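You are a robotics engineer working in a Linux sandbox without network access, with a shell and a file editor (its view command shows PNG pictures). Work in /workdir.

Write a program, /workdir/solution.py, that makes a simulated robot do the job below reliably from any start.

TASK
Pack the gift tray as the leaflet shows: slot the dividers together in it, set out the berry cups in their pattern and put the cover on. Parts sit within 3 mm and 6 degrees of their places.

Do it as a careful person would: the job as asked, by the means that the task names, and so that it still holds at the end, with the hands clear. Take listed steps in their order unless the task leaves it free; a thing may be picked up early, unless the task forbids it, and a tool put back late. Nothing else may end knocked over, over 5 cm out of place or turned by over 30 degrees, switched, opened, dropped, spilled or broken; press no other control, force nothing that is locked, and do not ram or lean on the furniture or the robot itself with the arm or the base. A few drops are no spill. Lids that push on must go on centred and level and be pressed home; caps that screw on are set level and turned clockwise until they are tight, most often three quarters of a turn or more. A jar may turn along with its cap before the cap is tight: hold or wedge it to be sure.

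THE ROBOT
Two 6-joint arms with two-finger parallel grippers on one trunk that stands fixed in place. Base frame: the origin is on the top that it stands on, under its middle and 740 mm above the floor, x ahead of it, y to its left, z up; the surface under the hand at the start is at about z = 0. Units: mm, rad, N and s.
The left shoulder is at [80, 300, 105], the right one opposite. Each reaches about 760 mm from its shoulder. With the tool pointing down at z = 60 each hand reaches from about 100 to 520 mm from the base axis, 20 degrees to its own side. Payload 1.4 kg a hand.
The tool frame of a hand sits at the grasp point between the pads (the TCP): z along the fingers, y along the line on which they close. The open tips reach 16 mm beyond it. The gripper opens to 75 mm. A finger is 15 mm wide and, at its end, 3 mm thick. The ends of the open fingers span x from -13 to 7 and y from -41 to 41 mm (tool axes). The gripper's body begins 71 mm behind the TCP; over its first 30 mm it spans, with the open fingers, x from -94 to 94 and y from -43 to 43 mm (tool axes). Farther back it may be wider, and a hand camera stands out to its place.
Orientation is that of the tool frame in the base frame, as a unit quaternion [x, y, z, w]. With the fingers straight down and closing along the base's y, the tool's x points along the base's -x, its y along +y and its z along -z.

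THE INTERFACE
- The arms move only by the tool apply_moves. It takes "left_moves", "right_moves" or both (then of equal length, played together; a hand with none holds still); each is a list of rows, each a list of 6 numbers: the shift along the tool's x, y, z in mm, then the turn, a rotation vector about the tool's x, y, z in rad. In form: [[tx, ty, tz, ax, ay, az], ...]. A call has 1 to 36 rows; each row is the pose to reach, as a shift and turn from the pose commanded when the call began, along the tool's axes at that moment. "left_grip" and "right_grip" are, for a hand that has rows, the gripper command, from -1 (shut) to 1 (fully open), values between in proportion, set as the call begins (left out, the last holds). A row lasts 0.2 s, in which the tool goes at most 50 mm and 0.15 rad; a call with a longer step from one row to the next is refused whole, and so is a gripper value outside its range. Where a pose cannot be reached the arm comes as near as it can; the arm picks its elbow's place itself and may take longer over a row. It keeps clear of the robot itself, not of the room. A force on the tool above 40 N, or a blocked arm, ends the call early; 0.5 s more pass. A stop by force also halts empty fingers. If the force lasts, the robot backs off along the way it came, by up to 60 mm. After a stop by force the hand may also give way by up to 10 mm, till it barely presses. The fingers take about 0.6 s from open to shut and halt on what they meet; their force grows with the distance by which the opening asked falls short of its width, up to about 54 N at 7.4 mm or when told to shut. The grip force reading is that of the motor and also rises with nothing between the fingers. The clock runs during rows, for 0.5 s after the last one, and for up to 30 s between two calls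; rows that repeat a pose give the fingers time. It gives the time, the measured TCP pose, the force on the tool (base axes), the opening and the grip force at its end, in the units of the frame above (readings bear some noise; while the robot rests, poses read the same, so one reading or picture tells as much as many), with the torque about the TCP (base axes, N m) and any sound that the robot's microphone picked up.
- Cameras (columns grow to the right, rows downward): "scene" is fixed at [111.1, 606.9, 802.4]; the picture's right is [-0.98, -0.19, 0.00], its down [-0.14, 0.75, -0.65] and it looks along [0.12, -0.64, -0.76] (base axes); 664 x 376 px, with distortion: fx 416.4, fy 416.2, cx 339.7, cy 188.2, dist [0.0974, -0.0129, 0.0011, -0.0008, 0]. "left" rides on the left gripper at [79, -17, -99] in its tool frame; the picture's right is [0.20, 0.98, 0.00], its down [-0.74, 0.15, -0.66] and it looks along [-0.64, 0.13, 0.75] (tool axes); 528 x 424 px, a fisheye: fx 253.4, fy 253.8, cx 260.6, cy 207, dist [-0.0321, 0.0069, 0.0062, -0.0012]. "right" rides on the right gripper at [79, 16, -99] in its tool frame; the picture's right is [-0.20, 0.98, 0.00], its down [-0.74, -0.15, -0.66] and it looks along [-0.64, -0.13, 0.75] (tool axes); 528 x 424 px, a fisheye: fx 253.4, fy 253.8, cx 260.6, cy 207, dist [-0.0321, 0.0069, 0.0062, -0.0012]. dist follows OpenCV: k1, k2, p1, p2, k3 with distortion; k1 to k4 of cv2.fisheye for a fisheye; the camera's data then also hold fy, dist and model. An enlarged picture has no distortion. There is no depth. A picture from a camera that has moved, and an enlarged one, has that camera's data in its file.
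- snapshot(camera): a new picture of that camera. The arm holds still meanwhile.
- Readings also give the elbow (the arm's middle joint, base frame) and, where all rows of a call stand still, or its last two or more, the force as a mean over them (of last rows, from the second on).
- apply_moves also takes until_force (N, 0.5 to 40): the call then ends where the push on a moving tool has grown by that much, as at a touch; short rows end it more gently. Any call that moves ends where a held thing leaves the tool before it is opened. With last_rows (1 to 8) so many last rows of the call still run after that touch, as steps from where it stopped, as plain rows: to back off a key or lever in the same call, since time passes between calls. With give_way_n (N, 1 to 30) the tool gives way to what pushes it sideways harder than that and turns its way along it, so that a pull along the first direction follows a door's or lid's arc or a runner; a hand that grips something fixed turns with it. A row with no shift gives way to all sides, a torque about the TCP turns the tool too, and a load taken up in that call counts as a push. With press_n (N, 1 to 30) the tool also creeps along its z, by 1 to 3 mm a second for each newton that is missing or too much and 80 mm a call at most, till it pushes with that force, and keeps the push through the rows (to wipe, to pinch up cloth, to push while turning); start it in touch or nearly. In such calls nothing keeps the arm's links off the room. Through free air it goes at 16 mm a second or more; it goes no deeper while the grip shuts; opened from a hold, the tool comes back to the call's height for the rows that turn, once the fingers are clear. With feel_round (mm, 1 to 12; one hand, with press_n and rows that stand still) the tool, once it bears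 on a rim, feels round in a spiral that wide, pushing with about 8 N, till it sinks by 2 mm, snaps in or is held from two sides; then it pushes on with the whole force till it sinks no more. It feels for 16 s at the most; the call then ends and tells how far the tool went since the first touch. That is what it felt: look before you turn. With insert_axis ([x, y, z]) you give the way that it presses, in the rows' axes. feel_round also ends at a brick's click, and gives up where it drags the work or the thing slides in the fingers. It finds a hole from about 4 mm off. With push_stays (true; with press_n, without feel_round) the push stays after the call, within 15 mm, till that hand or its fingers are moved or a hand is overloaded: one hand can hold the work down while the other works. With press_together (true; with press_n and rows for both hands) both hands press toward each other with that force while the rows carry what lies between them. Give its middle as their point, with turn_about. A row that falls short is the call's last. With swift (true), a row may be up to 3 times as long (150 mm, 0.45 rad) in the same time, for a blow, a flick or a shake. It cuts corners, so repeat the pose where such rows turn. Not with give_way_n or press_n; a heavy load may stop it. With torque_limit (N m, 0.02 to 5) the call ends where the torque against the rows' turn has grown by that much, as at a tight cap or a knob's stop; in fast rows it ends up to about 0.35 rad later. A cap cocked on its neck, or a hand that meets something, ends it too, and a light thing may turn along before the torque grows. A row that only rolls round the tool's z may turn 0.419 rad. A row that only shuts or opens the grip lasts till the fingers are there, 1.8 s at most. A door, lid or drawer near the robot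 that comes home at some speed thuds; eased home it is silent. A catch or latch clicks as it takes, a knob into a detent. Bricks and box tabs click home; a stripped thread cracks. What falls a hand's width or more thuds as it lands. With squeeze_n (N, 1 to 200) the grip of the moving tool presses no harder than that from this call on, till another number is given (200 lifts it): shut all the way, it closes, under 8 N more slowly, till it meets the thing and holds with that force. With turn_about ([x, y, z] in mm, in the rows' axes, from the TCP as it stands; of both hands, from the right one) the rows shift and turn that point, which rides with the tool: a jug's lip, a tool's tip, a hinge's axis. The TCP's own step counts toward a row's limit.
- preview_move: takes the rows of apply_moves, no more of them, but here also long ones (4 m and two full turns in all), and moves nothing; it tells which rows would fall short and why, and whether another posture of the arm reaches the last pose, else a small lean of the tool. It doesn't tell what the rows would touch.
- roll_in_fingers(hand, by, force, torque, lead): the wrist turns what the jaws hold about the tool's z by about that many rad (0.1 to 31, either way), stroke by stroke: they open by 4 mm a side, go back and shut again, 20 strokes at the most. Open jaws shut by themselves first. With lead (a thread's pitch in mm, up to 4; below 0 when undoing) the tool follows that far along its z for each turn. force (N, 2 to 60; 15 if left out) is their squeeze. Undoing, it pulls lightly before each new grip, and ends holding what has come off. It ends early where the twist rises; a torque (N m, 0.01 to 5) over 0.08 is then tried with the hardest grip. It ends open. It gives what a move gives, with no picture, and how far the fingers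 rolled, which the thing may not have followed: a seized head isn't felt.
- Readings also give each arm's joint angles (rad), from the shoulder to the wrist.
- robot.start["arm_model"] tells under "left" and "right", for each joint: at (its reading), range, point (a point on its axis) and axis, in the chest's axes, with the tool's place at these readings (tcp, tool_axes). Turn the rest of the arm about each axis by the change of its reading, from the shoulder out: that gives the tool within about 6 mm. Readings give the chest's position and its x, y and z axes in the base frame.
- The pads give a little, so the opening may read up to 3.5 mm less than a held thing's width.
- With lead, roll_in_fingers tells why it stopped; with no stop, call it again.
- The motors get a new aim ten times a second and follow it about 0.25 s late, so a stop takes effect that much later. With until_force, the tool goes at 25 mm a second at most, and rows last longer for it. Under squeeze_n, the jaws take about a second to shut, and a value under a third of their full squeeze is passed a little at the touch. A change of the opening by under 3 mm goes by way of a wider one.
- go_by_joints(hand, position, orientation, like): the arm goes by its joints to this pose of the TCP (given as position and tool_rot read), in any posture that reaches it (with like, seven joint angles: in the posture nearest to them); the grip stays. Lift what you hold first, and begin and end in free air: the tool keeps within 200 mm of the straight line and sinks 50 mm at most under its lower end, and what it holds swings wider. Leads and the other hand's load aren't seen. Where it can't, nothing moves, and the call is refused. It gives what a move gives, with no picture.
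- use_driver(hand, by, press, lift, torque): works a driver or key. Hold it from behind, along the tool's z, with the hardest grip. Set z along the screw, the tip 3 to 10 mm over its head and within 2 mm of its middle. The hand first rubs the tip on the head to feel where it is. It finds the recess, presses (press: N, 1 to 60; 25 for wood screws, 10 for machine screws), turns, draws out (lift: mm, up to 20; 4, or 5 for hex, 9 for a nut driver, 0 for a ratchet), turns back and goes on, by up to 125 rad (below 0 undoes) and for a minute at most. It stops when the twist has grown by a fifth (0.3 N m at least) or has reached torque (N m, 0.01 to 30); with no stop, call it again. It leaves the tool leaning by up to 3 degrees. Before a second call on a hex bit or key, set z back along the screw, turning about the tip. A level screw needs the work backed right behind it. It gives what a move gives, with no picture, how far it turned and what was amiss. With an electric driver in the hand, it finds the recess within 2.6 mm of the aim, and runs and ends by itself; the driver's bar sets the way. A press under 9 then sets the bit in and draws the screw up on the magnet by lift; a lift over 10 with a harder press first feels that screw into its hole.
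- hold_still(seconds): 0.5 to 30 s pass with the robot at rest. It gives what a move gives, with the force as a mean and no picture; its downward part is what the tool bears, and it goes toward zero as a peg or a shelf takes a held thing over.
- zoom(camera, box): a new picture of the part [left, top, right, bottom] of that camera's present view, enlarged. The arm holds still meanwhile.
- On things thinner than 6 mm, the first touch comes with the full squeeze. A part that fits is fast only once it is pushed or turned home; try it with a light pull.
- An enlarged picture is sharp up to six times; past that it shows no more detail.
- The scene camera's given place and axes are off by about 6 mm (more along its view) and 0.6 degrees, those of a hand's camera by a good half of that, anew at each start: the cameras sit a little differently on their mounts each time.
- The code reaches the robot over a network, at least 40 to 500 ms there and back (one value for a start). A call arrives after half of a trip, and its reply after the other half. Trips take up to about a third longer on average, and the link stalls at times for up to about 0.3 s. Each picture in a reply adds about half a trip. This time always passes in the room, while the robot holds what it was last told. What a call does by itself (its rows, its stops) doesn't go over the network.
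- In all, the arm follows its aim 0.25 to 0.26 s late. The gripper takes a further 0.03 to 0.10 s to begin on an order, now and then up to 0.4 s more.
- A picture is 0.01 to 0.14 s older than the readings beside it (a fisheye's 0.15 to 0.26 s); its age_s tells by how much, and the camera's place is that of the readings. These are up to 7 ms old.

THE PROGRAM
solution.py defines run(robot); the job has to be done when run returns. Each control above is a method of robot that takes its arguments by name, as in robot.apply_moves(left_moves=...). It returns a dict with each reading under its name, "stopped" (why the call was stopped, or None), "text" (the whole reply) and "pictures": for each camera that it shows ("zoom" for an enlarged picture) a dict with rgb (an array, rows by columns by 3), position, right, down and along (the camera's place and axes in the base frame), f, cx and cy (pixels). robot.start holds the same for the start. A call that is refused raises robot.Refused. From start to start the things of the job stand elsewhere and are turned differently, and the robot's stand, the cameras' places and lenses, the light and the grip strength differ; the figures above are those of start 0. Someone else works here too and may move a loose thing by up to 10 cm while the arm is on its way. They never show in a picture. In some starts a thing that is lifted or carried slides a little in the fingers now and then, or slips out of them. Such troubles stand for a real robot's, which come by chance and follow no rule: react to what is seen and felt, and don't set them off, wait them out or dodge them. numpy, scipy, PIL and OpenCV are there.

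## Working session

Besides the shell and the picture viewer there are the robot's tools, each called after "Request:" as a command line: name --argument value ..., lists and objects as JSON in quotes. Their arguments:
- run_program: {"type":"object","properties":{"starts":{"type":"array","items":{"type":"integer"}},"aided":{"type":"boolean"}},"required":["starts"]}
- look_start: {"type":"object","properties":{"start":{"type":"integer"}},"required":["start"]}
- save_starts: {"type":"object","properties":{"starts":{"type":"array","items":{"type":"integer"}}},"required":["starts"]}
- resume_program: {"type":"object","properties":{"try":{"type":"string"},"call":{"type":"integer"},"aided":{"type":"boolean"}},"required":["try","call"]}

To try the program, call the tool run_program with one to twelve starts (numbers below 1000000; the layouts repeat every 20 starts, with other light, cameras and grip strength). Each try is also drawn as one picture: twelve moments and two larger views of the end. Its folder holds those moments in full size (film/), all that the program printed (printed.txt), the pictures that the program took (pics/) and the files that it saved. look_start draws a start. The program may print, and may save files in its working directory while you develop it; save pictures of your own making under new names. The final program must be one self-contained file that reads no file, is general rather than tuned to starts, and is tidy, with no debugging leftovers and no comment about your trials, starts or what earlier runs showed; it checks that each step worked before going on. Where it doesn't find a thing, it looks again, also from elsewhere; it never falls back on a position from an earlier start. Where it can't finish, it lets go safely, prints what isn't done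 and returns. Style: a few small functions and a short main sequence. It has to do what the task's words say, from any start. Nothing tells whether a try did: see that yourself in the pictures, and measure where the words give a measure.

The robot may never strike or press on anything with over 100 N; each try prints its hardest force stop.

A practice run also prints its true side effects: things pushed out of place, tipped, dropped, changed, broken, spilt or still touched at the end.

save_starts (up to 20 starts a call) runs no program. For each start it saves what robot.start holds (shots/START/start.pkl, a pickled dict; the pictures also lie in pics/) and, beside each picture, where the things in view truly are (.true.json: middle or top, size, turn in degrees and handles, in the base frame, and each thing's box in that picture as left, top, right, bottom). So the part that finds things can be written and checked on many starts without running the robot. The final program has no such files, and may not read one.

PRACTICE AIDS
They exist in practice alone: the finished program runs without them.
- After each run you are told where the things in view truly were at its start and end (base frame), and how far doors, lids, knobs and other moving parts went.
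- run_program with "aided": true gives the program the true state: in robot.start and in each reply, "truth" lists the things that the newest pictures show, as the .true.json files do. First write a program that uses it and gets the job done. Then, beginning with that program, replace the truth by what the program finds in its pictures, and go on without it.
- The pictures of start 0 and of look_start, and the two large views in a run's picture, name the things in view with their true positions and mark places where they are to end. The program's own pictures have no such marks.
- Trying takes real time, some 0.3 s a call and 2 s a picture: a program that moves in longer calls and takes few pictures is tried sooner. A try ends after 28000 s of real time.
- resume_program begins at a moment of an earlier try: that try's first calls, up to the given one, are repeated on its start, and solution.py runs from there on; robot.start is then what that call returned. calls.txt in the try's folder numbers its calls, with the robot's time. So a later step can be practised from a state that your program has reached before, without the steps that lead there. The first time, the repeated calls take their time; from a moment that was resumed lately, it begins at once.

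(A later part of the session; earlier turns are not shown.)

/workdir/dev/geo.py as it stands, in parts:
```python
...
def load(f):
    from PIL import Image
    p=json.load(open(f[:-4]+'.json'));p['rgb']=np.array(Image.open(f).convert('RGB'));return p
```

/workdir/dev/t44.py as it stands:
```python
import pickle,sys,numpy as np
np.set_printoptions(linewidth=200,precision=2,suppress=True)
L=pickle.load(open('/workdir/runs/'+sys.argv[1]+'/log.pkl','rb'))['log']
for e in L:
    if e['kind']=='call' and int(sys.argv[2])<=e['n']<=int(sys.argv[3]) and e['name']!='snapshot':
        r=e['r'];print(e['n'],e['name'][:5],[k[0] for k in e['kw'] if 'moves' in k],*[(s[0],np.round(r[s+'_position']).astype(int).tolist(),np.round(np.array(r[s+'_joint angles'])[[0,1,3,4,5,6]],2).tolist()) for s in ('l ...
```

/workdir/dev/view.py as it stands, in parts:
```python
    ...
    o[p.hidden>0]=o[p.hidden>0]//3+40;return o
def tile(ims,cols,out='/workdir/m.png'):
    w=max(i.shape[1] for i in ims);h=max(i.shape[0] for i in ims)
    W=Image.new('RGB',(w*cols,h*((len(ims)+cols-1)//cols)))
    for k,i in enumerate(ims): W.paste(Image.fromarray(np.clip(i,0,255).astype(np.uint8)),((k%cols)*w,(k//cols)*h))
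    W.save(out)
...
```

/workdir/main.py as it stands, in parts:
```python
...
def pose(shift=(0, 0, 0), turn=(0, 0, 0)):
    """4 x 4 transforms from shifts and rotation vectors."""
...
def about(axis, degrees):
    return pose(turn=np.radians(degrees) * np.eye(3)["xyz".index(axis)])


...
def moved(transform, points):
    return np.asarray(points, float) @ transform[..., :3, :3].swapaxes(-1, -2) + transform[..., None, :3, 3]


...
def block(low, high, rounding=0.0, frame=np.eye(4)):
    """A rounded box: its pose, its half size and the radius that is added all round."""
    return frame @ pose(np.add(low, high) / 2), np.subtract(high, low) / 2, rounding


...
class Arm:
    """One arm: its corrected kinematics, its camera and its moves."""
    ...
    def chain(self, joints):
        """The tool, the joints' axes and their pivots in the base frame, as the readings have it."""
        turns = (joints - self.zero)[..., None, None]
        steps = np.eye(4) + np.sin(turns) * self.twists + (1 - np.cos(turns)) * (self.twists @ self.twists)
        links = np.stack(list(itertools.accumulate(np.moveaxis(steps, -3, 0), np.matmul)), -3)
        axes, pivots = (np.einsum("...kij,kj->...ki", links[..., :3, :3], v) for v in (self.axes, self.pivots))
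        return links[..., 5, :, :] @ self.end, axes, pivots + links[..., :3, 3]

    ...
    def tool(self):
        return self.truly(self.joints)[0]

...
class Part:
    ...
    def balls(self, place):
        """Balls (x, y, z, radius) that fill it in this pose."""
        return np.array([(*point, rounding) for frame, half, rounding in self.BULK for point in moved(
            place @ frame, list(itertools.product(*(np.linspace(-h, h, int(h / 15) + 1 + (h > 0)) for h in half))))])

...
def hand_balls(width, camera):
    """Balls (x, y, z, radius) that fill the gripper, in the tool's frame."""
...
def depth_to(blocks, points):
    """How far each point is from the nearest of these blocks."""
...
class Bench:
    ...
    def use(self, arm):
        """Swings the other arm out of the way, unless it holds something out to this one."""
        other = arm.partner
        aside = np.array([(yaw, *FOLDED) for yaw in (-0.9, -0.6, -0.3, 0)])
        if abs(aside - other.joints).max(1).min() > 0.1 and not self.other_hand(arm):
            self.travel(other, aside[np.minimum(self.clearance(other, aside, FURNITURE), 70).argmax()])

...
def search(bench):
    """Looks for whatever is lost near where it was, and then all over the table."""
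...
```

Request:
run_program --starts '[1]' --aided true

```text
start 1: the program ran to its end; ended at 245 s after 456 calls; force stops 0; side effects: none; picture: runs/024_start1/film.png
truly, at the start (base frame, mm): divider strip middle [215.0, 435.0, 26.0], turned -90.0 degrees; divider strip middle [260.0, 435.0, 26.0], turned -90.0 degrees; divider strip middle [430.0, 180.0, 26.0], turned -90.0 degrees; divider strip middle [475.0, 180.0, 26.0], turned -90.0 degrees; berry cup middle [138.0, 105.0, 25.0], turned 8.0 degrees; berry cup middle [327.0, -154.0, 37.0], turned 92.0 degrees; berry cup middle [220.0, -94.0, 37.0], turned 14.0 degrees; berry cup middle [458.0, -182.0, 37.0], turned 21.0 degrees; berry cup middle [135.0, 41.0, 25.0], turned -34.0 degrees; berry cup middle [387.0, -228.0, 25.0], turned -170.0 degrees; berry cup middle [462.0, -113.0, 37.0], turned -136.0 degrees; berry cup middle [149.0, -154.0, 25.0], turned -96.0 degrees; berry cup middle [349.0, -64.0, 37.0], turned -64.0 degrees; gift cover middle [400.0, 435.0, 56.0], turned -90.0 degrees; gift tray parts board middle [340.0, 180.0, 12.0], turned -90.0 degrees; gift tray middle [290.0, 180.0, 29.0], turned -90.0 degrees
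truly, at the end (base frame, mm): divider strip middle [215.0, 435.0, 26.0], turned -90.0 degrees; divider strip middle [260.0, 435.0, 26.0], turned -90.0 degrees; divider strip middle [430.0, 180.0, 26.0], turned -90.0 degrees; divider strip middle [475.0, 180.0, 26.0], turned -90.0 degrees; berry cup middle [138.0, 105.0, 25.0], turned 8.0 degrees; berry cup middle [327.0, -154.0, 37.0], turned 92.0 degrees; berry cup middle [220.0, -94.0, 37.0], turned 14.0 degrees; berry cup middle [458.0, -182.0, 37.0], turned 21.0 degrees; berry cup middle [135.0, 41.0, 25.0], turned -34.0 degrees; berry cup middle [387.0, -228.0, 25.0], turned -170.0 degrees; berry cup middle [462.0, -113.0, 37.0], turned -136.0 degrees; berry cup middle [149.0, -154.0, 25.0], turned -96.0 degrees; berry cup middle [349.0, -64.0, 37.0], turned -64.0 degrees; gift cover middle [400.0, 435.0, 56.0], turned -90.0 degrees; gift tray middle [290.0, 180.0, 29.0], turned -90.0 degrees; gift tray parts board middle [340.0, 180.0, 12.0], turned -90.0 degrees
```

```bash
cd /workdir/dev; python - <<'E'
import pickle,re,collections
G=pickle.load(open('/workdir/runs/024_start1/guard.pkl','rb'))
for g in G[:5]: print(len(g['way']),g['text'][:700],'\n')
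print(collections.Counter(tuple(sorted(set(re.findall(r"row \d+: ([^;]*);",g['text'])))) for g in G))
E
```

```text
26 left hand would fall short: row 4, 5, 6, 7, 8, 9, 10, 11, 12, 13, 14, 15, 16, 17, 18, 19, 20, 21, 22, 23, 24, 25, 26 (row 4: the arm would meet the robot's body; short by 39.0 mm and 0.122 rad; no clear posture reaches the last pose from here; it does with the tool turned by [0.07, 0.227, 0.105] rad about the base axes) 

34 left hand would fall short: row 4, 5, 6, 7, 8, 9, 10, 11, 12, 13, 14, 15, 16, 17, 18, 19, 20, 21, 22, 23, 24, 25, 26, 27, 28, 29, 30, 31, 32, 33, 34 (row 4: joint 6 at its end (1 is at the shoulder); short by 31.0 mm and 1.937 rad; no clear posture reaches the last pose from here) 

35 left hand would fall short: row 16, 17, 18, 19, 20, 21, 22, 23, 24, 25, 26, 27, 28, 29, 30, 31, 32, 33, 34, 35 (row 16: the arm would meet the robot's body; short by 6.0 mm and 0.0 rad; no clear posture reaches the last pose from here) 

24 left hand would fall short: row 18, 19, 20, 21, 22, 23, 24 (row 18: the arm would meet the robot's body; short by 5.0 mm and 0.0 rad; no clear posture reaches the last pose from here) 

35 left hand would fall short: row 24, 25, 26, 27, 28, 29, 30, 31, 32, 33, 34, 35 (row 24: the arm would meet the robot's body; short by 4.0 mm and 0.0 rad; no clear posture reaches the last pose from here) 

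Counter({("the arm would meet the robot's body",): 367, (): 55, ('joint 6 at its end (1 is at the shoulder)',): 26, ('the arm would meet the other arm',): 2})
```

```bash
cd /workdir/dev; cat > t45.py <<'E'
from view import *
import re,types
G=pickle.load(open('/workdir/runs/024_start1/guard.pkl','rb'))
st=pickle.load(open('/workdir/shots/1/start.pkl','rb'))
arm=Arm(types.SimpleNamespace(start=st),'left',np.eye(4))
B=[];OK=[]
for g in G:
    m=re.search(r"\(row (\d+): ([^;]*);",g['text'])
    k=int(m[1]) if m else len(g['way'])+1
    if m and 'body' in m[2] and k>=6: B.append((g['way'][k-2],g['way'][k-1],g['width']))
    if k>=6: OK+=[(q,g['width']) for q in g['way'][3:k-1]]
print(len(B),len(OK))
if __name__=='__main__':
    blocks={'post':block((-15,-15,0),(15,15,45),35),'mast':block((0,0,0),(0,0,900),30,pose((0,0,85))@about('y',-20)),
     'foot':block((60,300,0),(60,300,105),40),'sh':block((60,300,105),(60,300,105),60),'foot2':block((60,-300,0),(60,-300,105),40),'sh2':block((60,-300,105),(60,-300,105),60)}
    rows=[]
    for a,b,w in B:
        q=(a+b)/2;tool,_,piv=arm.chain(q);balls=hand_balls(w,arm.lens[:3,3]);P=np.vstack([moved(tool,balls[:,:3]),piv[2:5]]);r=np.r_[balls[:,3],60,55,55]
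        d={k:depth_to([v],P)-r for k,v in blocks.items()};k=min(d,key=lambda k:d[k].min());i=d[k].argmin()
        rows.append((k,i,d[k][i],P[i],q,w,tool[:3,3]))
    for k in blocks:
        R=[r for r in rows if r[0]==k]
        for i in sorted({r[1] for r in R}):
            S=[r for r in R if r[1]==i];print(k,i,(hand_balls(58,arm.lens[:3,3])[i].round() if i<46 else ''),len(S),np.sort([r[2] for r in S]).round().astype(int).tolist())
E
python t45.py
```

```text
312 6811
post 2 [ -3. -30.  14.   2.] 1 [3]
post 4 [  4. -31.   0.   2.] 1 [3]
post 12 [-10. -32. -14.   3.] 1 [-3]
post 16 [  2. -36. -33.   7.] 1 [1]
post 24 [-28. -39. -52.  10.] 1 [20]
post 38 [-75. -40. -86.  16.] 2 [43, 58]
post 45 [  76.  -17. -102.   23.] 1 [-9]
post 48  1 [35]
mast 1 [ 4. 30. 14.  2.] 1 [2]
mast 20 [-34. -36. -33.   7.] 1 [-2]
mast 22 [  0. -39. -52.  10.] 2 [-3, 4]
mast 28 [-87. -39. -68.  10.] 6 [-7, -4, 1, 2, 2, 8]
mast 33 [ -5.  40. -86.  16.] 1 [-6]
mast 43 [ -44.    0. -180.   32.] 1 [-12]
mast 45 [  76.  -17. -102.   23.] 7 [-19, -16, -13, -12, -12, -9, -8]
mast 48  5 [-26, -19, -18, -3, 0]
foot 1 [ 4. 30. 14.  2.] 1 [-5]
sh 0 [  4. -30.  14.   2.] 1 [17]
sh 1 [ 4. 30. 14.  2.] 3 [8, 10, 41]
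sh 4 [  4. -31.   0.   2.] 1 [1]
sh 5 [ 4. 31.  0.  2.] 10 [0, 2, 5, 5, 6, 7, 7, 8, 10, 24]
sh 7 [-7. 31.  0.  2.] 1 [10]
sh 10 [  4. -32. -14.   3.] 2 [7, 7]
sh 11 [  4.  32. -14.   3.] 4 [3, 3, 4, 7]
sh 16 [  2. -36. -33.   7.] 13 [2, 3, 4, 5, 5, 5, 6, 7, 8, 8, 8, 9, 27]
sh 17 [  2.  36. -33.   7.] 22 [2, 2, 2, 3, 4, 4, 4, 6, 6, 6, 7, 7, 7, 7, 8, 8, 9, 34, 35, 54, 56, 57]
sh 18 [-16. -36. -33.   7.] 1 [5]
sh 19 [-16.  36. -33.   7.] 1 [6]
sh 20 [-34. -36. -33.   7.] 2 [5, 6]
sh 21 [-34.  36. -33.   7.] 1 [6]
sh 22 [  0. -39. -52.  10.] 12 [3, 5, 6, 6, 7, 8, 8, 9, 10, 12, 25, 35]
sh 23 [  0.  39. -52.  10.] 14 [-9, -4, 6, 7, 7, 7, 12, 12, 12, 14, 17, 35, 40, 42]
sh 24 [-28. -39. -52.  10.] 4 [7, 11, 31, 34]
sh 25 [-28.  39. -52.  10.] 4 [4, 6, 8, 8]
sh 26 [-54. -39. -54.  10.] 2 [7, 10]
sh 27 [-54.  39. -54.  10.] 3 [7, 11, 11]
sh 29 [-87.  39. -68.  10.] 1 [11]
sh 30 [ -5. -40. -86.  16.] 25 [-7, -4, -3, -2, 0, 1, 1, 4, 7, 8, 9, 9, 11, 11, 13, 13, 13, 14, 21, 26, 27, 27, 30, 37, 42]
sh 33 [ -5.  40. -86.  16.] 32 [-6, -4, -1, 2, 2, 3, 3, 4, 4, 4, 5, 5, 6, 7, 7, 8, 8, 9, 9, 9, 10, 11, 17, 19, 23, 26, 29, 36, 36, 37, 40, 42]
sh 34 [-40. -40. -86.  16.] 9 [1, 1, 7, 8, 26, 35, 36, 45, 52]
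sh 37 [-40.  40. -86.  16.] 10 [2, 2, 4, 5, 8, 9, 11, 13, 15, 37]
sh 38 [-75. -40. -86.  16.] 9 [-4, 2, 3, 5, 6, 6, 8, 19, 19]
sh 41 [-75.  40. -86.  16.] 7 [6, 7, 11, 12, 20, 24, 47]
sh 44 [  45.    0. -110.   15.] 1 [22]
sh 45 [  76.  -17. -102.   23.] 83 [-13, -12, -10, -10, -10, -10, -9, -8, -7, -7, -4, -4, -4, -4, -4, -4, -3, -2, -2, -2, -1, -1, -1, -1, 0, 0, 1, 1, 1, 1, 1, 1, 2, 2, 2, 2, 2, 2, 2, 2, 4, 4, 4, 4, 5, 5, 5, 5, 6, 6, 6, 7, 7, 7, 7, 8, 8, 9, 9, 10, 11, 12, 12, 14, 15, 16, 16, 17, 18, 19, 21, 21, 23, 23, 24, 27, 28, 28, 31, 35, 35, 39, 45]
```

```bash
cd /workdir/dev; cat > t46.py <<'E'
from t45 import *
from scipy.optimize import least_squares
def pts(Q,W):
    tool,ax,piv=arm.chain(np.array(Q));P=[];R=[]
    for t,w in zip(tool,W):
        b=hand_balls(w,arm.lens[:3,3]);P.append(moved(t,b[:,:3]));R.append(b[:,3])
    return np.array(P),np.array(R),piv,ax,tool
Q=np.array([(a+b)/2 for a,b,w in B]);W=np.array([w for a,b,w in B]);P,R,piv,ax,tool=pts(Q,W)
near=norm(tool[:,:2,3]-(60,300),axis=1)<225;near&=tool[:,1,3]>130
P,R,piv,ax,Q,W=P[near],R[near],piv[near],ax[near],Q[near],W[near]
def seg(P,a,b):
    t=np.clip(((P-a[:,None])*(b-a)[:,None]).sum(-1)/((b-a)**2).sum(-1)[:,None],0,1);return norm(P-a[:,None]-t[...,None]*(b-a)[:,None],axis=-1),t
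d,t=seg(P,piv[:,1],piv[:,2]);d=d-R;i=d.argmin(1);k=np.arange(len(P))
ds=(norm(P-piv[:,1][:,None],axis=-1)-R);d0=(norm(P-(60,300,105),axis=-1)-R)
print(piv[0])
import matplotlib;matplotlib.use('Agg');import matplotlib.pyplot as plt
f,a=plt.subplots(1,3,figsize=(16,5))
a[0].scatter(t[k,i]*264,d[k,i],c=np.where(i==45,0,np.where(i>=30,1,2)),cmap='brg');a[0].set_title('dist to upper-arm axis vs position along')
j=ds.argmin(1);a[1].scatter(P[k,j,2],ds[k,j],c=np.where(j==45,0,np.where(j>=30,1,2)),cmap='brg');a[1].set_title('dist to shoulder pivot vs z')
a[2].scatter(Q[:,2],d[k,i],c=Q[:,1]);a[2].set_title('vs elbow')
plt.savefig('/workdir/m.png',dpi=80)
E
python t46.py
```

```text
312 6811
[[ 60.   300.2   63.9 ]
 [ 58.84 320.17 104.8 ]
 [ 64.94 216.04 347.38]
 [ 50.8  457.23 274.77]
 [ 48.71 491.73 198.31]
 [ 63.49 450.98 167.93]]Traceback (most recent call last):
  File "/workdir/dev/t46.py", line 16, in <module>
    import matplotlib;matplotlib.use('Agg');import matplotlib.pyplot as plt
    ^^^^^^^^^^^^^^^^^
ModuleNotFoundError: No module named 'matplotlib'
```

View /workdir/m.png

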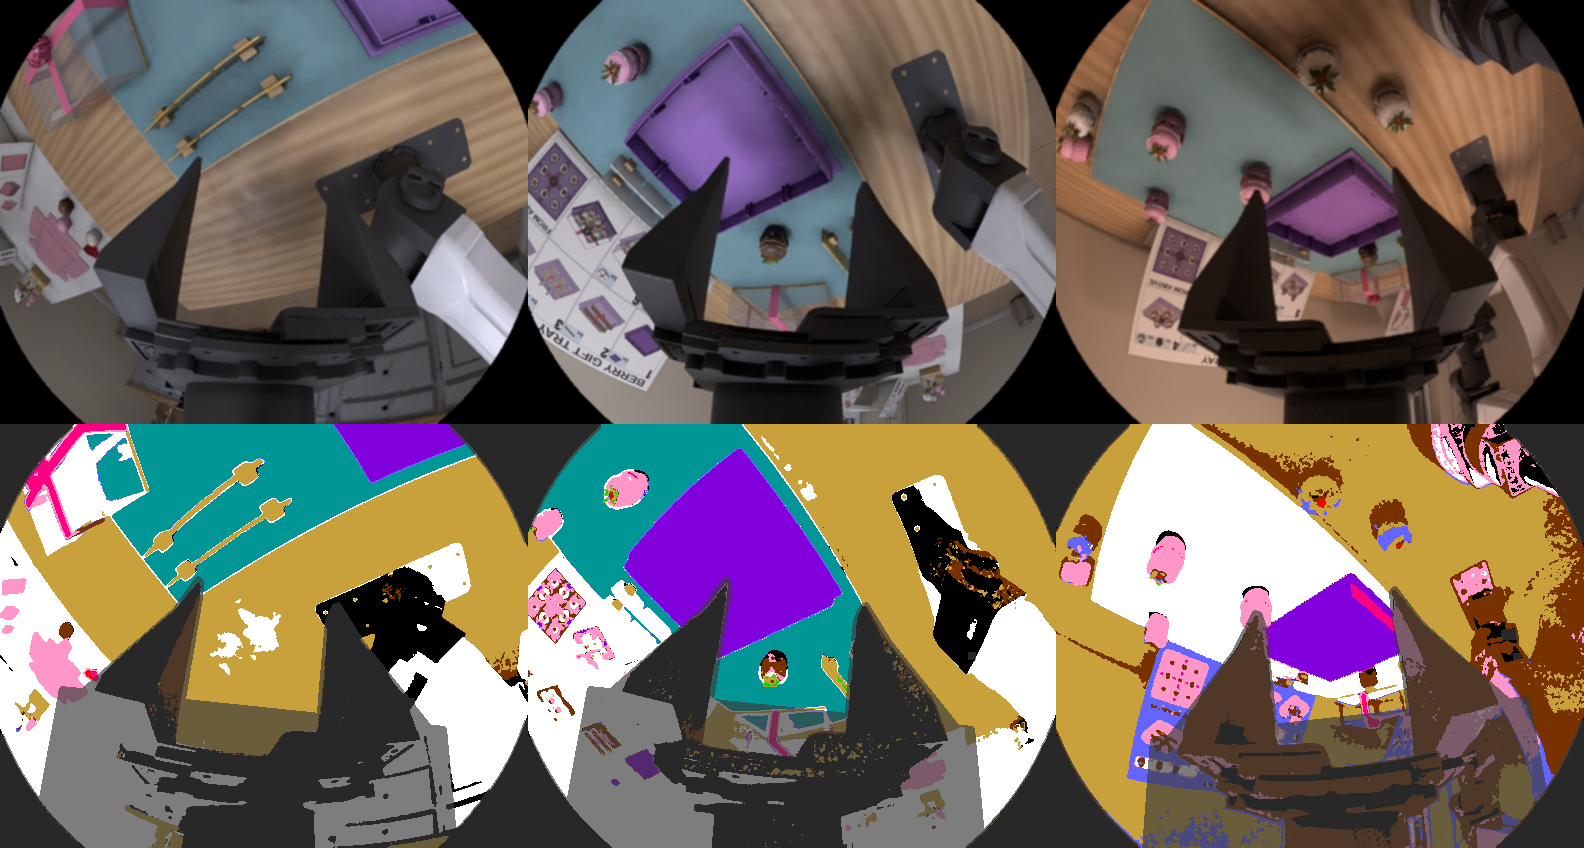

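```bash
cd /workdir/dev; sed -i '/^import matplotlib/,$d' t46.py; cat >> t46.py <<'E'
along=t[k,i]*264;dd=d[k,i];kind=np.where(i==45,'cam',np.where(i>=30,'body','fing'))
for kd in ('cam','body','fing'):
    for lo,hi in ((0,1),(1,20),(20,40),(40,70),(70,110),(110,300)):
        m=(kind==kd)&(along>=lo)&(along<hi)
        if m.any(): print(kd,lo,hi,np.sort(dd[m]).round().astype(int).tolist())
m=dd>62
print(np.c_[dd,along,i,W,Q,P[k,i,2]][m][:40].round(2))
E
python t46.py | tail -n +8
```

```text
cam 0 1 [34, 35, 36, 36, 38, 38, 40, 41, 41, 42, 42, 43, 46, 46, 46, 47, 48, 49, 50, 51, 59, 67, 70]
cam 1 20 [38, 40, 41, 41, 42, 42, 42, 44, 44, 46, 47, 47, 65]
cam 20 40 [33, 41, 42, 42, 42, 43, 43, 43, 43, 45, 45, 46, 50, 65]
cam 40 70 [31, 33, 34, 35, 36, 37, 38, 38, 38, 38, 38, 39, 40, 43, 44, 44, 47, 51, 52, 60, 61, 70, 83]
cam 70 110 [28, 28, 30, 31, 31, 32, 32, 35, 39, 41, 44, 48, 48, 49, 55, 55, 57, 81, 83]
body 0 1 [37, 38, 38, 38, 38, 38, 39, 41, 41, 42, 43, 43, 43, 43, 43, 44, 45, 45, 45, 45, 46, 46, 46, 46, 46, 46, 46, 47, 47, 47, 48, 48, 49, 49, 49, 50, 50, 50, 50, 51, 51, 51, 51, 51, 52, 52, 52, 52, 53, 54, 54, 55, 55, 56, 57, 58, 61, 61, 61, 62, 62, 63, 66, 67, 67, 67, 67, 68, 69, 70, 73, 77, 77, 77, 77, 78, 78, 78, 82, 82, 84, 85, 88, 93]
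body 1 20 [45, 46, 47, 49, 50, 81]
body 20 40 [50, 68]
body 40 70 [49]
fing 0 1 [44, 44, 46, 46, 46, 46, 46, 46, 47, 47, 47, 47, 47, 47, 47, 47, 47, 47, 47, 47, 47, 47, 47, 48, 48, 48, 48, 48, 48, 48, 48, 48, 48, 48, 48, 48, 49, 49, 49, 49, 49, 49, 49, 49, 49, 49, 49, 49, 50, 50, 50, 50, 50, 50, 50, 50, 50, 50, 50, 51, 51, 51, 52, 52, 52, 52, 53, 53, 53, 53, 53, 54, 54, 55, 55, 57, 71, 75, 75, 76, 76, 76, 77, 82, 94, 96, 98]
fing 1 20 [45, 45, 45, 45, 46, 48, 48, 48]
[[ 76.67   0.    34.    58.    -1.63  -0.41   2.51   1.1    1.21  -1.75 124.47]
 [ 77.73   0.    37.    58.     1.23  -0.39   2.54   1.03   1.39   1.42 114.23]
 [ 77.19   0.    33.    58.     0.86  -0.1    2.47   1.05   1.41   0.49  98.15]
 [ 75.77   0.    22.    58.    -1.28  -0.38   2.39   1.18   1.64  -0.97 116.4 ]
 [ 98.33   0.    17.    58.     0.94   0.1    2.24   1.29   1.25   0.54  88.32]
 [ 77.47   0.    33.    58.    -1.56  -0.41   2.49   1.02   1.66   1.09 123.2 ]
 [ 70.34   0.    33.    58.     1.19  -0.46   2.48   1.08   1.63   0.87 133.39]
 [ 67.23   0.    30.    58.    -1.36  -0.51   2.5    1.15   1.25  -1.53 128.97]
 [ 85.23   0.    34.    58.    -1.63  -0.24   2.52   1.07   0.99  -1.92 108.37]
 [ 87.71   0.    41.    58.    -1.62  -0.29   2.62   0.87   0.91   1.48  77.34]
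 [ 64.61  35.38  45.    58.    -1.02  -0.17   2.45   1.11   1.47   0.4  149.07]
 [ 71.41   0.    24.    58.     1.68  -0.51   2.43   1.23   1.62  -1.36 119.25]
 [ 70.18  49.6   45.    58.     1.39   0.11   2.42   1.09   1.91  -0.58 147.58]
 [ 96.16   0.    17.    58.    -2.16   0.05   2.26   1.25   1.32   0.51  84.17]
 [ 83.46  41.45  45.    58.     1.19  -0.04   2.37   1.1    1.43   0.43 148.95]
 [ 81.44   6.21  33.    58.     0.69  -0.11   2.43   1.14   1.2    0.83 121.6 ]
 [ 76.91   0.    23.    58.     1.42  -0.48   2.45   1.1    1.71   1.05 106.76]
 [ 81.75   0.    33.    58.     0.89  -0.16   2.53   0.98   1.22   1.03 101.12]
 [ 67.61  21.6   30.    58.     1.51  -0.11   2.45   1.27   2.05  -0.75 134.76]
 [ 77.38   0.    33.    58.     1.14  -0.71   2.72   0.71   2.13   0.86 102.24]
 [ 84.06   0.    33.    58.     0.87   0.01   2.48   1.06   1.07   0.84 102.13]
 [ 75.68   0.    24.    58.    -1.85  -0.4    2.37   1.38   1.09  -2.01 128.74]
 [ 67.95   0.    30.    58.    -0.68  -0.36   2.57   1.04   1.84  -1.18 114.48]
 [ 75.21   0.    17.    58.    -1.39  -0.1    2.32   1.27   1.38   0.48  91.58]
 [ 75.64   0.    23.    58.    -2.54  -0.05   2.36   1.21   1.35   0.5   93.58]
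 [ 67.3    0.    34.    58.    -2.44  -0.29   2.57   1.14   0.87  -1.99 111.17]
 [ 82.11   0.    23.    58.    -1.75  -0.28   2.37   1.16   1.47   0.75 109.55]
 [ 63.1    0.    44.    58.     0.42  -0.77   2.73   0.63   1.93   0.52  94.81]
 [ 81.43 107.86  45.    58.     1.69   0.13   2.12   1.37   1.83  -0.46 200.42]
 [ 66.78   0.    33.    58.     1.36  -0.51   2.56   0.97   1.69   0.73 117.78]
 [ 73.05   0.    34.    58.    -0.93  -0.35   2.49   1.16   1.9   -1.1  124.14]
 [ 75.06   0.    23.    58.    -1.31  -0.02   2.35   1.23   1.36   0.44  93.42]
 [ 67.22   0.    45.    58.    -1.83  -0.62   2.66   0.83   1.09  -1.03  73.44]
 [ 77.75   0.    30.    58.     0.97  -0.41   2.58   0.96   0.9   -1.57  95.81]
 [ 64.63  15.42  45.    58.    -1.49  -0.4    2.46   1.04   1.53  -0.74 141.44]
 [ 94.2    0.    17.    58.     1.03  -0.01   2.22   1.31   1.34   0.52 101.3 ]
 [ 82.4    0.    30.    58.    -1.35  -0.14   2.48   1.02   1.88  -0.92 105.67]
 [ 92.98   0.    34.    58.    -1.37  -0.24   2.61   0.83   2.    -1.42  82.03]
 [ 69.63   0.    45.    14.    -1.42  -0.34   2.55   0.95   1.59  -0.82 121.34]
 [ 67.16   0.4   33.    14.     1.56  -0.65   2.45   1.26   1.85   1.32 154.98]]
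```

```bash
cd /workdir/dev; cat >> t46.py <<'E'
print('outliers: lowest finger ball')
f=P[:,:30];low=(f[...,2]-R[:,:30]).argmin(1)
plate=[block((25,200,0),(95,400,5))];dp=(depth_to(plate,P)-R);jp=dp.argmin(1)
o=np.c_[dd,dp.min(1),P[k,jp],jp][dd>58];print(o[np.argsort(o[:,1])].round().astype(int).tolist())
print('others',np.sort(dp.min(1)[dd<=58]).round()[:30])
E
python t46.py | sed -n '/outliers/,$p'; cd ..; python dev/t44.py 023_start58 349 357 | cut -d')' -f2; python dev/t44.py 023_start48 356 364 | cut -d')' -f2;  python dev/t44.py 023_start52 220 228 | cut -d')' -f1
```

```text
outliers: lowest finger ball
[[77, -1, 95, 222, 6, 1], [83, 9, 87, 194, 13, 3], [67, 13, 96, 192, 17, 1], [67, 14, 29, 410, 18, 4], [82, 16, 15, 411, 13, 2], [69, 18, 100, 183, 15, 8], [68, 18, 83, 414, 19, 2], [78, 19, 102, 410, 31, 26], [65, 20, 113, 374, 16, 3], [70, 21, 114, 202, 20, 14], [77, 21, 67, 420, 15, 0], [60, 21, 105, 204, 25, 2], [85, 23, 98, 424, 13, 4], [82, 23, 77, 178, 17, 9], [70, 23, 46, 425, 3, 0], [67, 25, 95, 404, 31, 0], [77, 25, 73, 420, 22, 1], [70, 26, 95, 198, 32, 1], [65, 27, 66, 415, 29, 0], [84, 29, 60, 177, 26, 9], [66, 29, 41, 170, 14, 3], [75, 29, 109, 374, 33, 3], [81, 30, 81, 187, 33, 3], [76, 31, 14, 376, 35, 1], [78, 33, 34, 170, 22, 3], [62, 33, 90, 192, 39, 0], [96, 35, 32, 410, 40, 3], [61, 35, 3, 200, 35, 9], [93, 37, 26, 432, 36, 20], [77, 38, 77, 184, 41, 1], [67, 38, 82, 435, 24, 4], [78, 38, 74, 164, 23, 4], [82, 39, 69, 410, 44, 1], [77, 39, 59, 177, 63, 45], [75, 40, 101, 385, 46, 3], [73, 40, 46, 416, 44, 2], [61, 41, 116, 229, 51, 28], [59, 41, 113, 373, 66, 45], [61, 42, 106, 426, 45, 20], [98, 42, 79, 186, 46, 3], [61, 42, 55, 414, 46, 0], [88, 44, 78, 420, 56, 29], [76, 45, 62, 412, 50, 2], [83, 46, 50, 184, 50, 3], [63, 47, 121, 221, 70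, 45], [62, 47, 73, 179, 50, 9], [71, 48, 92, 195, 54, 2], [76, 50, 63, 410, 55, 0], [67, 51, 68, 189, 56, 1], [94, 51, 85, 189, 56, 3], [81, 60, 82, 173, 60, 2], [68, 61, 62, 171, 70, 28]]
others [ 7.  9.  9. 11. 12. 17. 18. 19. 19. 21. 22. 23. 24. 26. 26. 27. 28. 29. 29. 30. 31. 32. 32. 33. 34. 36. 36. 36. 36. 37.]
 ('r', [112, -172, 118], [2.03, -0.33, 2.33, 1.5, 1.99, -1.12]
 ('r', [112, -186, 67], [2.05, -0.21, 2.49, 1.32, 1.96, -1.08]
 ('r', [112, -186, 67], [2.05, -0.21, 2.49, 1.32, 1.96, -1.09]
 ('r', [112, -186, 67], [2.05, -0.21, 2.49, 1.32, 1.96, -1.08]
 ('r', [112, -186, 67], [2.05, -0.21, 2.49, 1.32, 1.96, -1.09]
 ('r', [112, -186, 66], [2.05, -0.21, 2.49, 1.32, 1.96, -1.08]
 ('r', [112, -186, 66], [2.05, -0.21, 2.49, 1.32, 1.96, -1.09]
 ('r', [169, -286, 110], [-0.63, -0.31, 2.3, 1.5, 1.28, 0.74]
 ('r', [159, -287, 93], [-0.64, -0.2, 2.35, 1.47, 1.32, 0.73]
 ('r', [159, -286, 93], [-0.64, -0.2, 2.35, 1.47, 1.32, 0.73]
 ('r', [159, -287, 93], [-0.64, -0.2, 2.35, 1.47, 1.32, 0.73]
 ('r', [159, -286, 93], [-0.64, -0.2, 2.35, 1.47, 1.32, 0.73]
 ('r', [159, -287, 93], [-0.64, -0.2, 2.35, 1.47, 1.32, 0.73]
 ('r', [159, -286, 93], [-0.64, -0.2, 2.35, 1.47, 1.32, 0.73]
220 apply ['l'] ('l', [114, 188, 120], [0.76, -0.33, 2.16, 1.5, 1.52, 0.95]
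222 apply ['l'] ('l', [110, 201, 72], [0.72, -0.28, 2.34, 1.35, 1.54, 0.98]
224 go_by [] ('l', [110, 201, 72], [0.72, -0.28, 2.34, 1.35, 1.54, 0.98]
225 apply ['l'] ('l', [110, 200, 71], [0.72, -0.28, 2.35, 1.34, 1.54, 0.98]
226 go_by [] ('l', [110, 200, 71], [0.72, -0.28, 2.35, 1.35, 1.54, 0.98]
227 apply ['l'] ('l', [110, 200, 71], [0.73, -0.28, 2.35, 1.34, 1.54, 0.98]
228 go_by [] ('l', [110, 200, 71], [0.73, -0.28, 2.35, 1.35, 1.54, 0.98]
```

```bash
cd /workdir/dev; cat > t47.py <<'E'
from t45 import *
from scipy.optimize import least_squares
def pts(Q,W):
    tool,ax,piv=arm.chain(np.array(Q));hb={w:hand_balls(w,arm.lens[:3,3]) for w in (14,58)}
    b=np.array([hb[w] for w in W]);P=np.einsum('nij,nkj->nki',tool[:,:3,:3],b[...,:3])+tool[:,None,:3,3]
    return P,b[...,3],piv
QB=np.array([(a+b)/2 for a,b,w in B]);PB=pts(QB,[w for a,b,w in B]);QO=np.array([q for q,w in OK]);PO=pts(QO,[w for q,w in OK])
def seg(P,a,b):
    a,b=np.broadcast_to(a,(len(P),3)),np.broadcast_to(b,(len(P),3))
    t=np.clip(((P-a[:,None])*(b-a)[:,None]).sum(-1)/(((b-a)**2).sum(-1)[:,None]+1e-9),0,1);return norm(P-a[:,None]-t[...,None]*(b-a)[:,None],axis=-1)
names='sh up x0 z0 h rp cam post postz mast mx tilt fore'.split()
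def parts(x,D):
    P,R,piv=D;v=dict(zip(names,x));R=R.copy();R[:,45]=v['cam']
    m0=np.array([v['mx'],0,85]);m1=m0+900*np.array([-np.sin(v['tilt']/57.3),0,np.cos(v['tilt']/57.3)])
    return dict(sh=(norm(P-piv[:,1:2],axis=-1)-R).min(1)-v['sh'],up=(seg(P,piv[:,1],piv[:,2])-R).min(1)-v['up'],
      plate=np.min([(seg(P,(v['x0'],y-v['h'],v['z0']),(v['x0'],y+v['h'],v['z0']))-R).min(1) for y in (300,-300)],0)-v['rp'],
      post=(norm(P-(0,0,v['postz']),axis=-1)-R).min(1)-v['post'],mast=(seg(P,m0,m1)-R).min(1)-v['mast'],
      fore=seg(np.linspace(piv[:,2],piv[:,3],8).swapaxes(0,1),m0,m1).min(1)-v['fore'],
      sh2=(norm(P-(70,-320,105),axis=-1)-R).min(1)-v['sh'])
def res(x): return np.r_[np.min(list(parts(x,PB).values()),0),np.minimum(np.min(list(parts(x,PO).values()),0),0)*.5]
x0=np.array([48,38,60,0,90,50,20,60,20,30,0,20,70.])
r=least_squares(res,x0,loss='soft_l1',f_scale=3);print(dict(zip(names,r.x.round(1).tolist())))
p=parts(r.x,PB);K=list(p);A=np.array([p[k] for k in K]);w=A.argmin(0)
for j,k in enumerate(K): print(k,np.sort(A.min(0)[w==j]).round().astype(int).tolist())
o=np.min(list(parts(r.x,PO).values()),0);print('ok but inside',np.sort(o)[[0,5,20,50,100]].round())
E
python t47.py
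```

```text
312 6811
{'sh': 47.6, 'up': 39.6, 'x0': 65.2, 'z0': 34.5, 'h': 76.6, 'rp': 39.6, 'cam': 18.3, 'post': 40.1, 'postz': 64.3, 'mast': 18.1, 'mx': 4.8, 'tilt': 17.9, 'fore': 36.0}
sh [-11, -10, -10, -10, -10, -9, -9, -9, -8, -7, -7, -7, -7, -6, -5, -5, -5, -5, -5, -5, -5, -5, -4, -4, -4, -4, -3, -3, -3, -2, -2, -2, -2, -2, -2, -2, -2, -2, -2, -2, -2, -2, -2, -1, -1, -1, -1, -1, -1, -1, -1, -1, -1, -1, -1, -1, -1, -1, -1, -1, -1, -1, 0, 0, 0, 0, 0, 0, 0, 0, 0, 0, 0, 0, 0, 0, 0, 0, 0, 0, 0, 0, 0, 1, 1, 1, 1, 1, 1, 1, 1, 1, 1, 1, 1, 1, 1, 1, 1, 1, 1, 1, 1, 1, 1, 1, 2, 2, 2, 2, 2, 2, 2, 2, 2, 2, 2, 2, 2, 2, 2, 2, 2, 2, 2, 3, 3, 3, 3, 3, 3, 3, 3, 3, 3, 3, 3, 3, 3, 3, 3, 3, 3, 3, 4, 4, 4, 5, 5, 5, 5, 5, 5, 5, 5, 5, 5, 5, 5, 6, 6, 6, 6, 7, 7, 7, 7, 7, 8]
up [-7, -5, -4, -4, -4, -3, -3, -2, -2, 1, 1, 2, 3, 3, 3, 4, 4, 5, 7, 8, 8]
plate [-12, -8, -7, -7, -6, -6, -5, -5, -4, -4, -3, -3, -3, -3, -3, -3, -3, -3, -3, -2, -2, -2, -2, -2, -2, -2, -2, -2, -2, -1, -1, -1, -1, -1, -1, -1, -1, 0, 0, 0, 0, 0, 0, 0, 0, 0, 0, 1, 1, 1, 1, 1, 1, 1, 2, 2, 2, 2, 2, 2, 2, 2, 2, 2, 3, 3, 3, 3, 3, 3, 3, 3, 3, 3, 4, 4, 4, 4, 4, 5, 5, 5, 5, 5, 5, 6, 6, 6, 8, 8, 10, 12, 17]
post [-6, -4, -3, -2, -2, 2, 4, 5, 6, 7, 10, 12]
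mast [-5, -4, -4, -4, -3, -2, -2, 1, 2, 2, 3, 4, 5, 5, 7, 41]
fore [0]
sh2 []
ok but inside [-12.  -8.  -6.  -3.  -1.]
```

```bash
cd /workdir/dev; python - <<'E'
s=open('t47.py').read()
s=s.replace("'sh up x0 z0 h rp cam post postz mast mx tilt fore'","'sh up x0 x1 z1 h rp cam post postz pw mast mx tilt fore'")
s=s.replace("plate=np.min([(seg(P,(v['x0'],y-v['h'],v['z0']),(v['x0'],y+v['h'],v['z0']))-R).min(1) for y in (300,-300)],0)-v['rp'],","plate=(depth_to([block((v['x0'],y-v['h'],0),(v['x1'],y+v['h'],v['z1']),v['rp']) for y in (300,-300)],P)-R).min(1),")
s=s.replace("post=(norm(P-(0,0,v['postz']),axis=-1)-R).min(1)-v['post']","post=(depth_to([block((-v['pw'],-v['pw'],0),(v['pw'],v['pw'],v['postz']),v['post'])],P)-R).min(1)")
s=s.replace("[48,38,60,0,90,50,20,60,20,30,0,20,70.]","[48,38,25,95,60,100,10,20,10,80,35,20,0,20,36.]")
open('t48.py','w').write(s)
E
python t48.py | cut -c1-420
```

```text
312 6811
{'sh': 47.6, 'up': 38.6, 'x0': 6.1, 'x1': 118.2, 'z1': 86.2, 'h': 130.9, 'rp': -24.0, 'cam': 18.6, 'post': -44.0, 'postz': 135.1, 'pw': 75.0, 'mast': 15.7, 'mx': 6.4, 'tilt': 17.3, 'fore': 33.0}
sh [-11, -10, -10, -10, -10, -9, -9, -9, -8, -8, -7, -7, -7, -7, -6, -6, -5, -5, -5, -5, -5, -5, -5, -4, -4, -4, -4, -4, -3, -3, -3, -2, -2, -2, -2, -2, -2, -2, -2, -2, -2, -2, -2, -2, -2, -2, -2, -2, -2, -1, -1, -1, -1, -1, -1, -1, -1, -1, -1, -1, -1, -1, -1, -1, -1, -1, 0, 0, 0, 0, 0, 0, 0, 0, 0, 0, 0, 0, 0, 0, 0, 0, 0, 0, 0, 0, 0, 0, 0, 0, 1, 1, 1, 1, 1, 1, 1, 1, 1, 1, 1, 1, 1, 1, 1, 1, 1, 1, 1, 1, 1, 1, 1, 1, 1, 
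up [-6, -6, -4, -3, -3, -3, -3, -2, -1, 2, 2, 3, 3, 4, 4, 5, 6, 8, 9]
plate [-9, -6, -5, -5, -5, -5, -4, -4, -4, -4, -4, -3, -3, -3, -3, -2, -2, -2, -2, -2, -2, -2, -2, -1, -1, -1, -1, -1, -1, -1, 0, 0, 0, 0, 0, 0, 0, 0, 0, 0, 0, 1, 1, 1, 1, 1, 1, 1, 1, 1, 1, 1, 2, 2, 2, 2, 2, 2, 3, 3, 3, 3, 3, 3, 3, 3, 4, 4, 4, 4, 5, 5, 6, 6, 6, 7, 7, 7, 7, 7, 7, 8, 15]
post [-10, -3, -3, -2, -1, -1, 2, 2, 2, 5, 6, 9, 9, 35]
mast [-4, -4, -4, -4, -3, -2, -2, 1, 2, 3, 5, 5, 5, 6, 7]
fore [0]
sh2 []
ok but inside [-10.  -8.  -5.  -3.  -1.]
```

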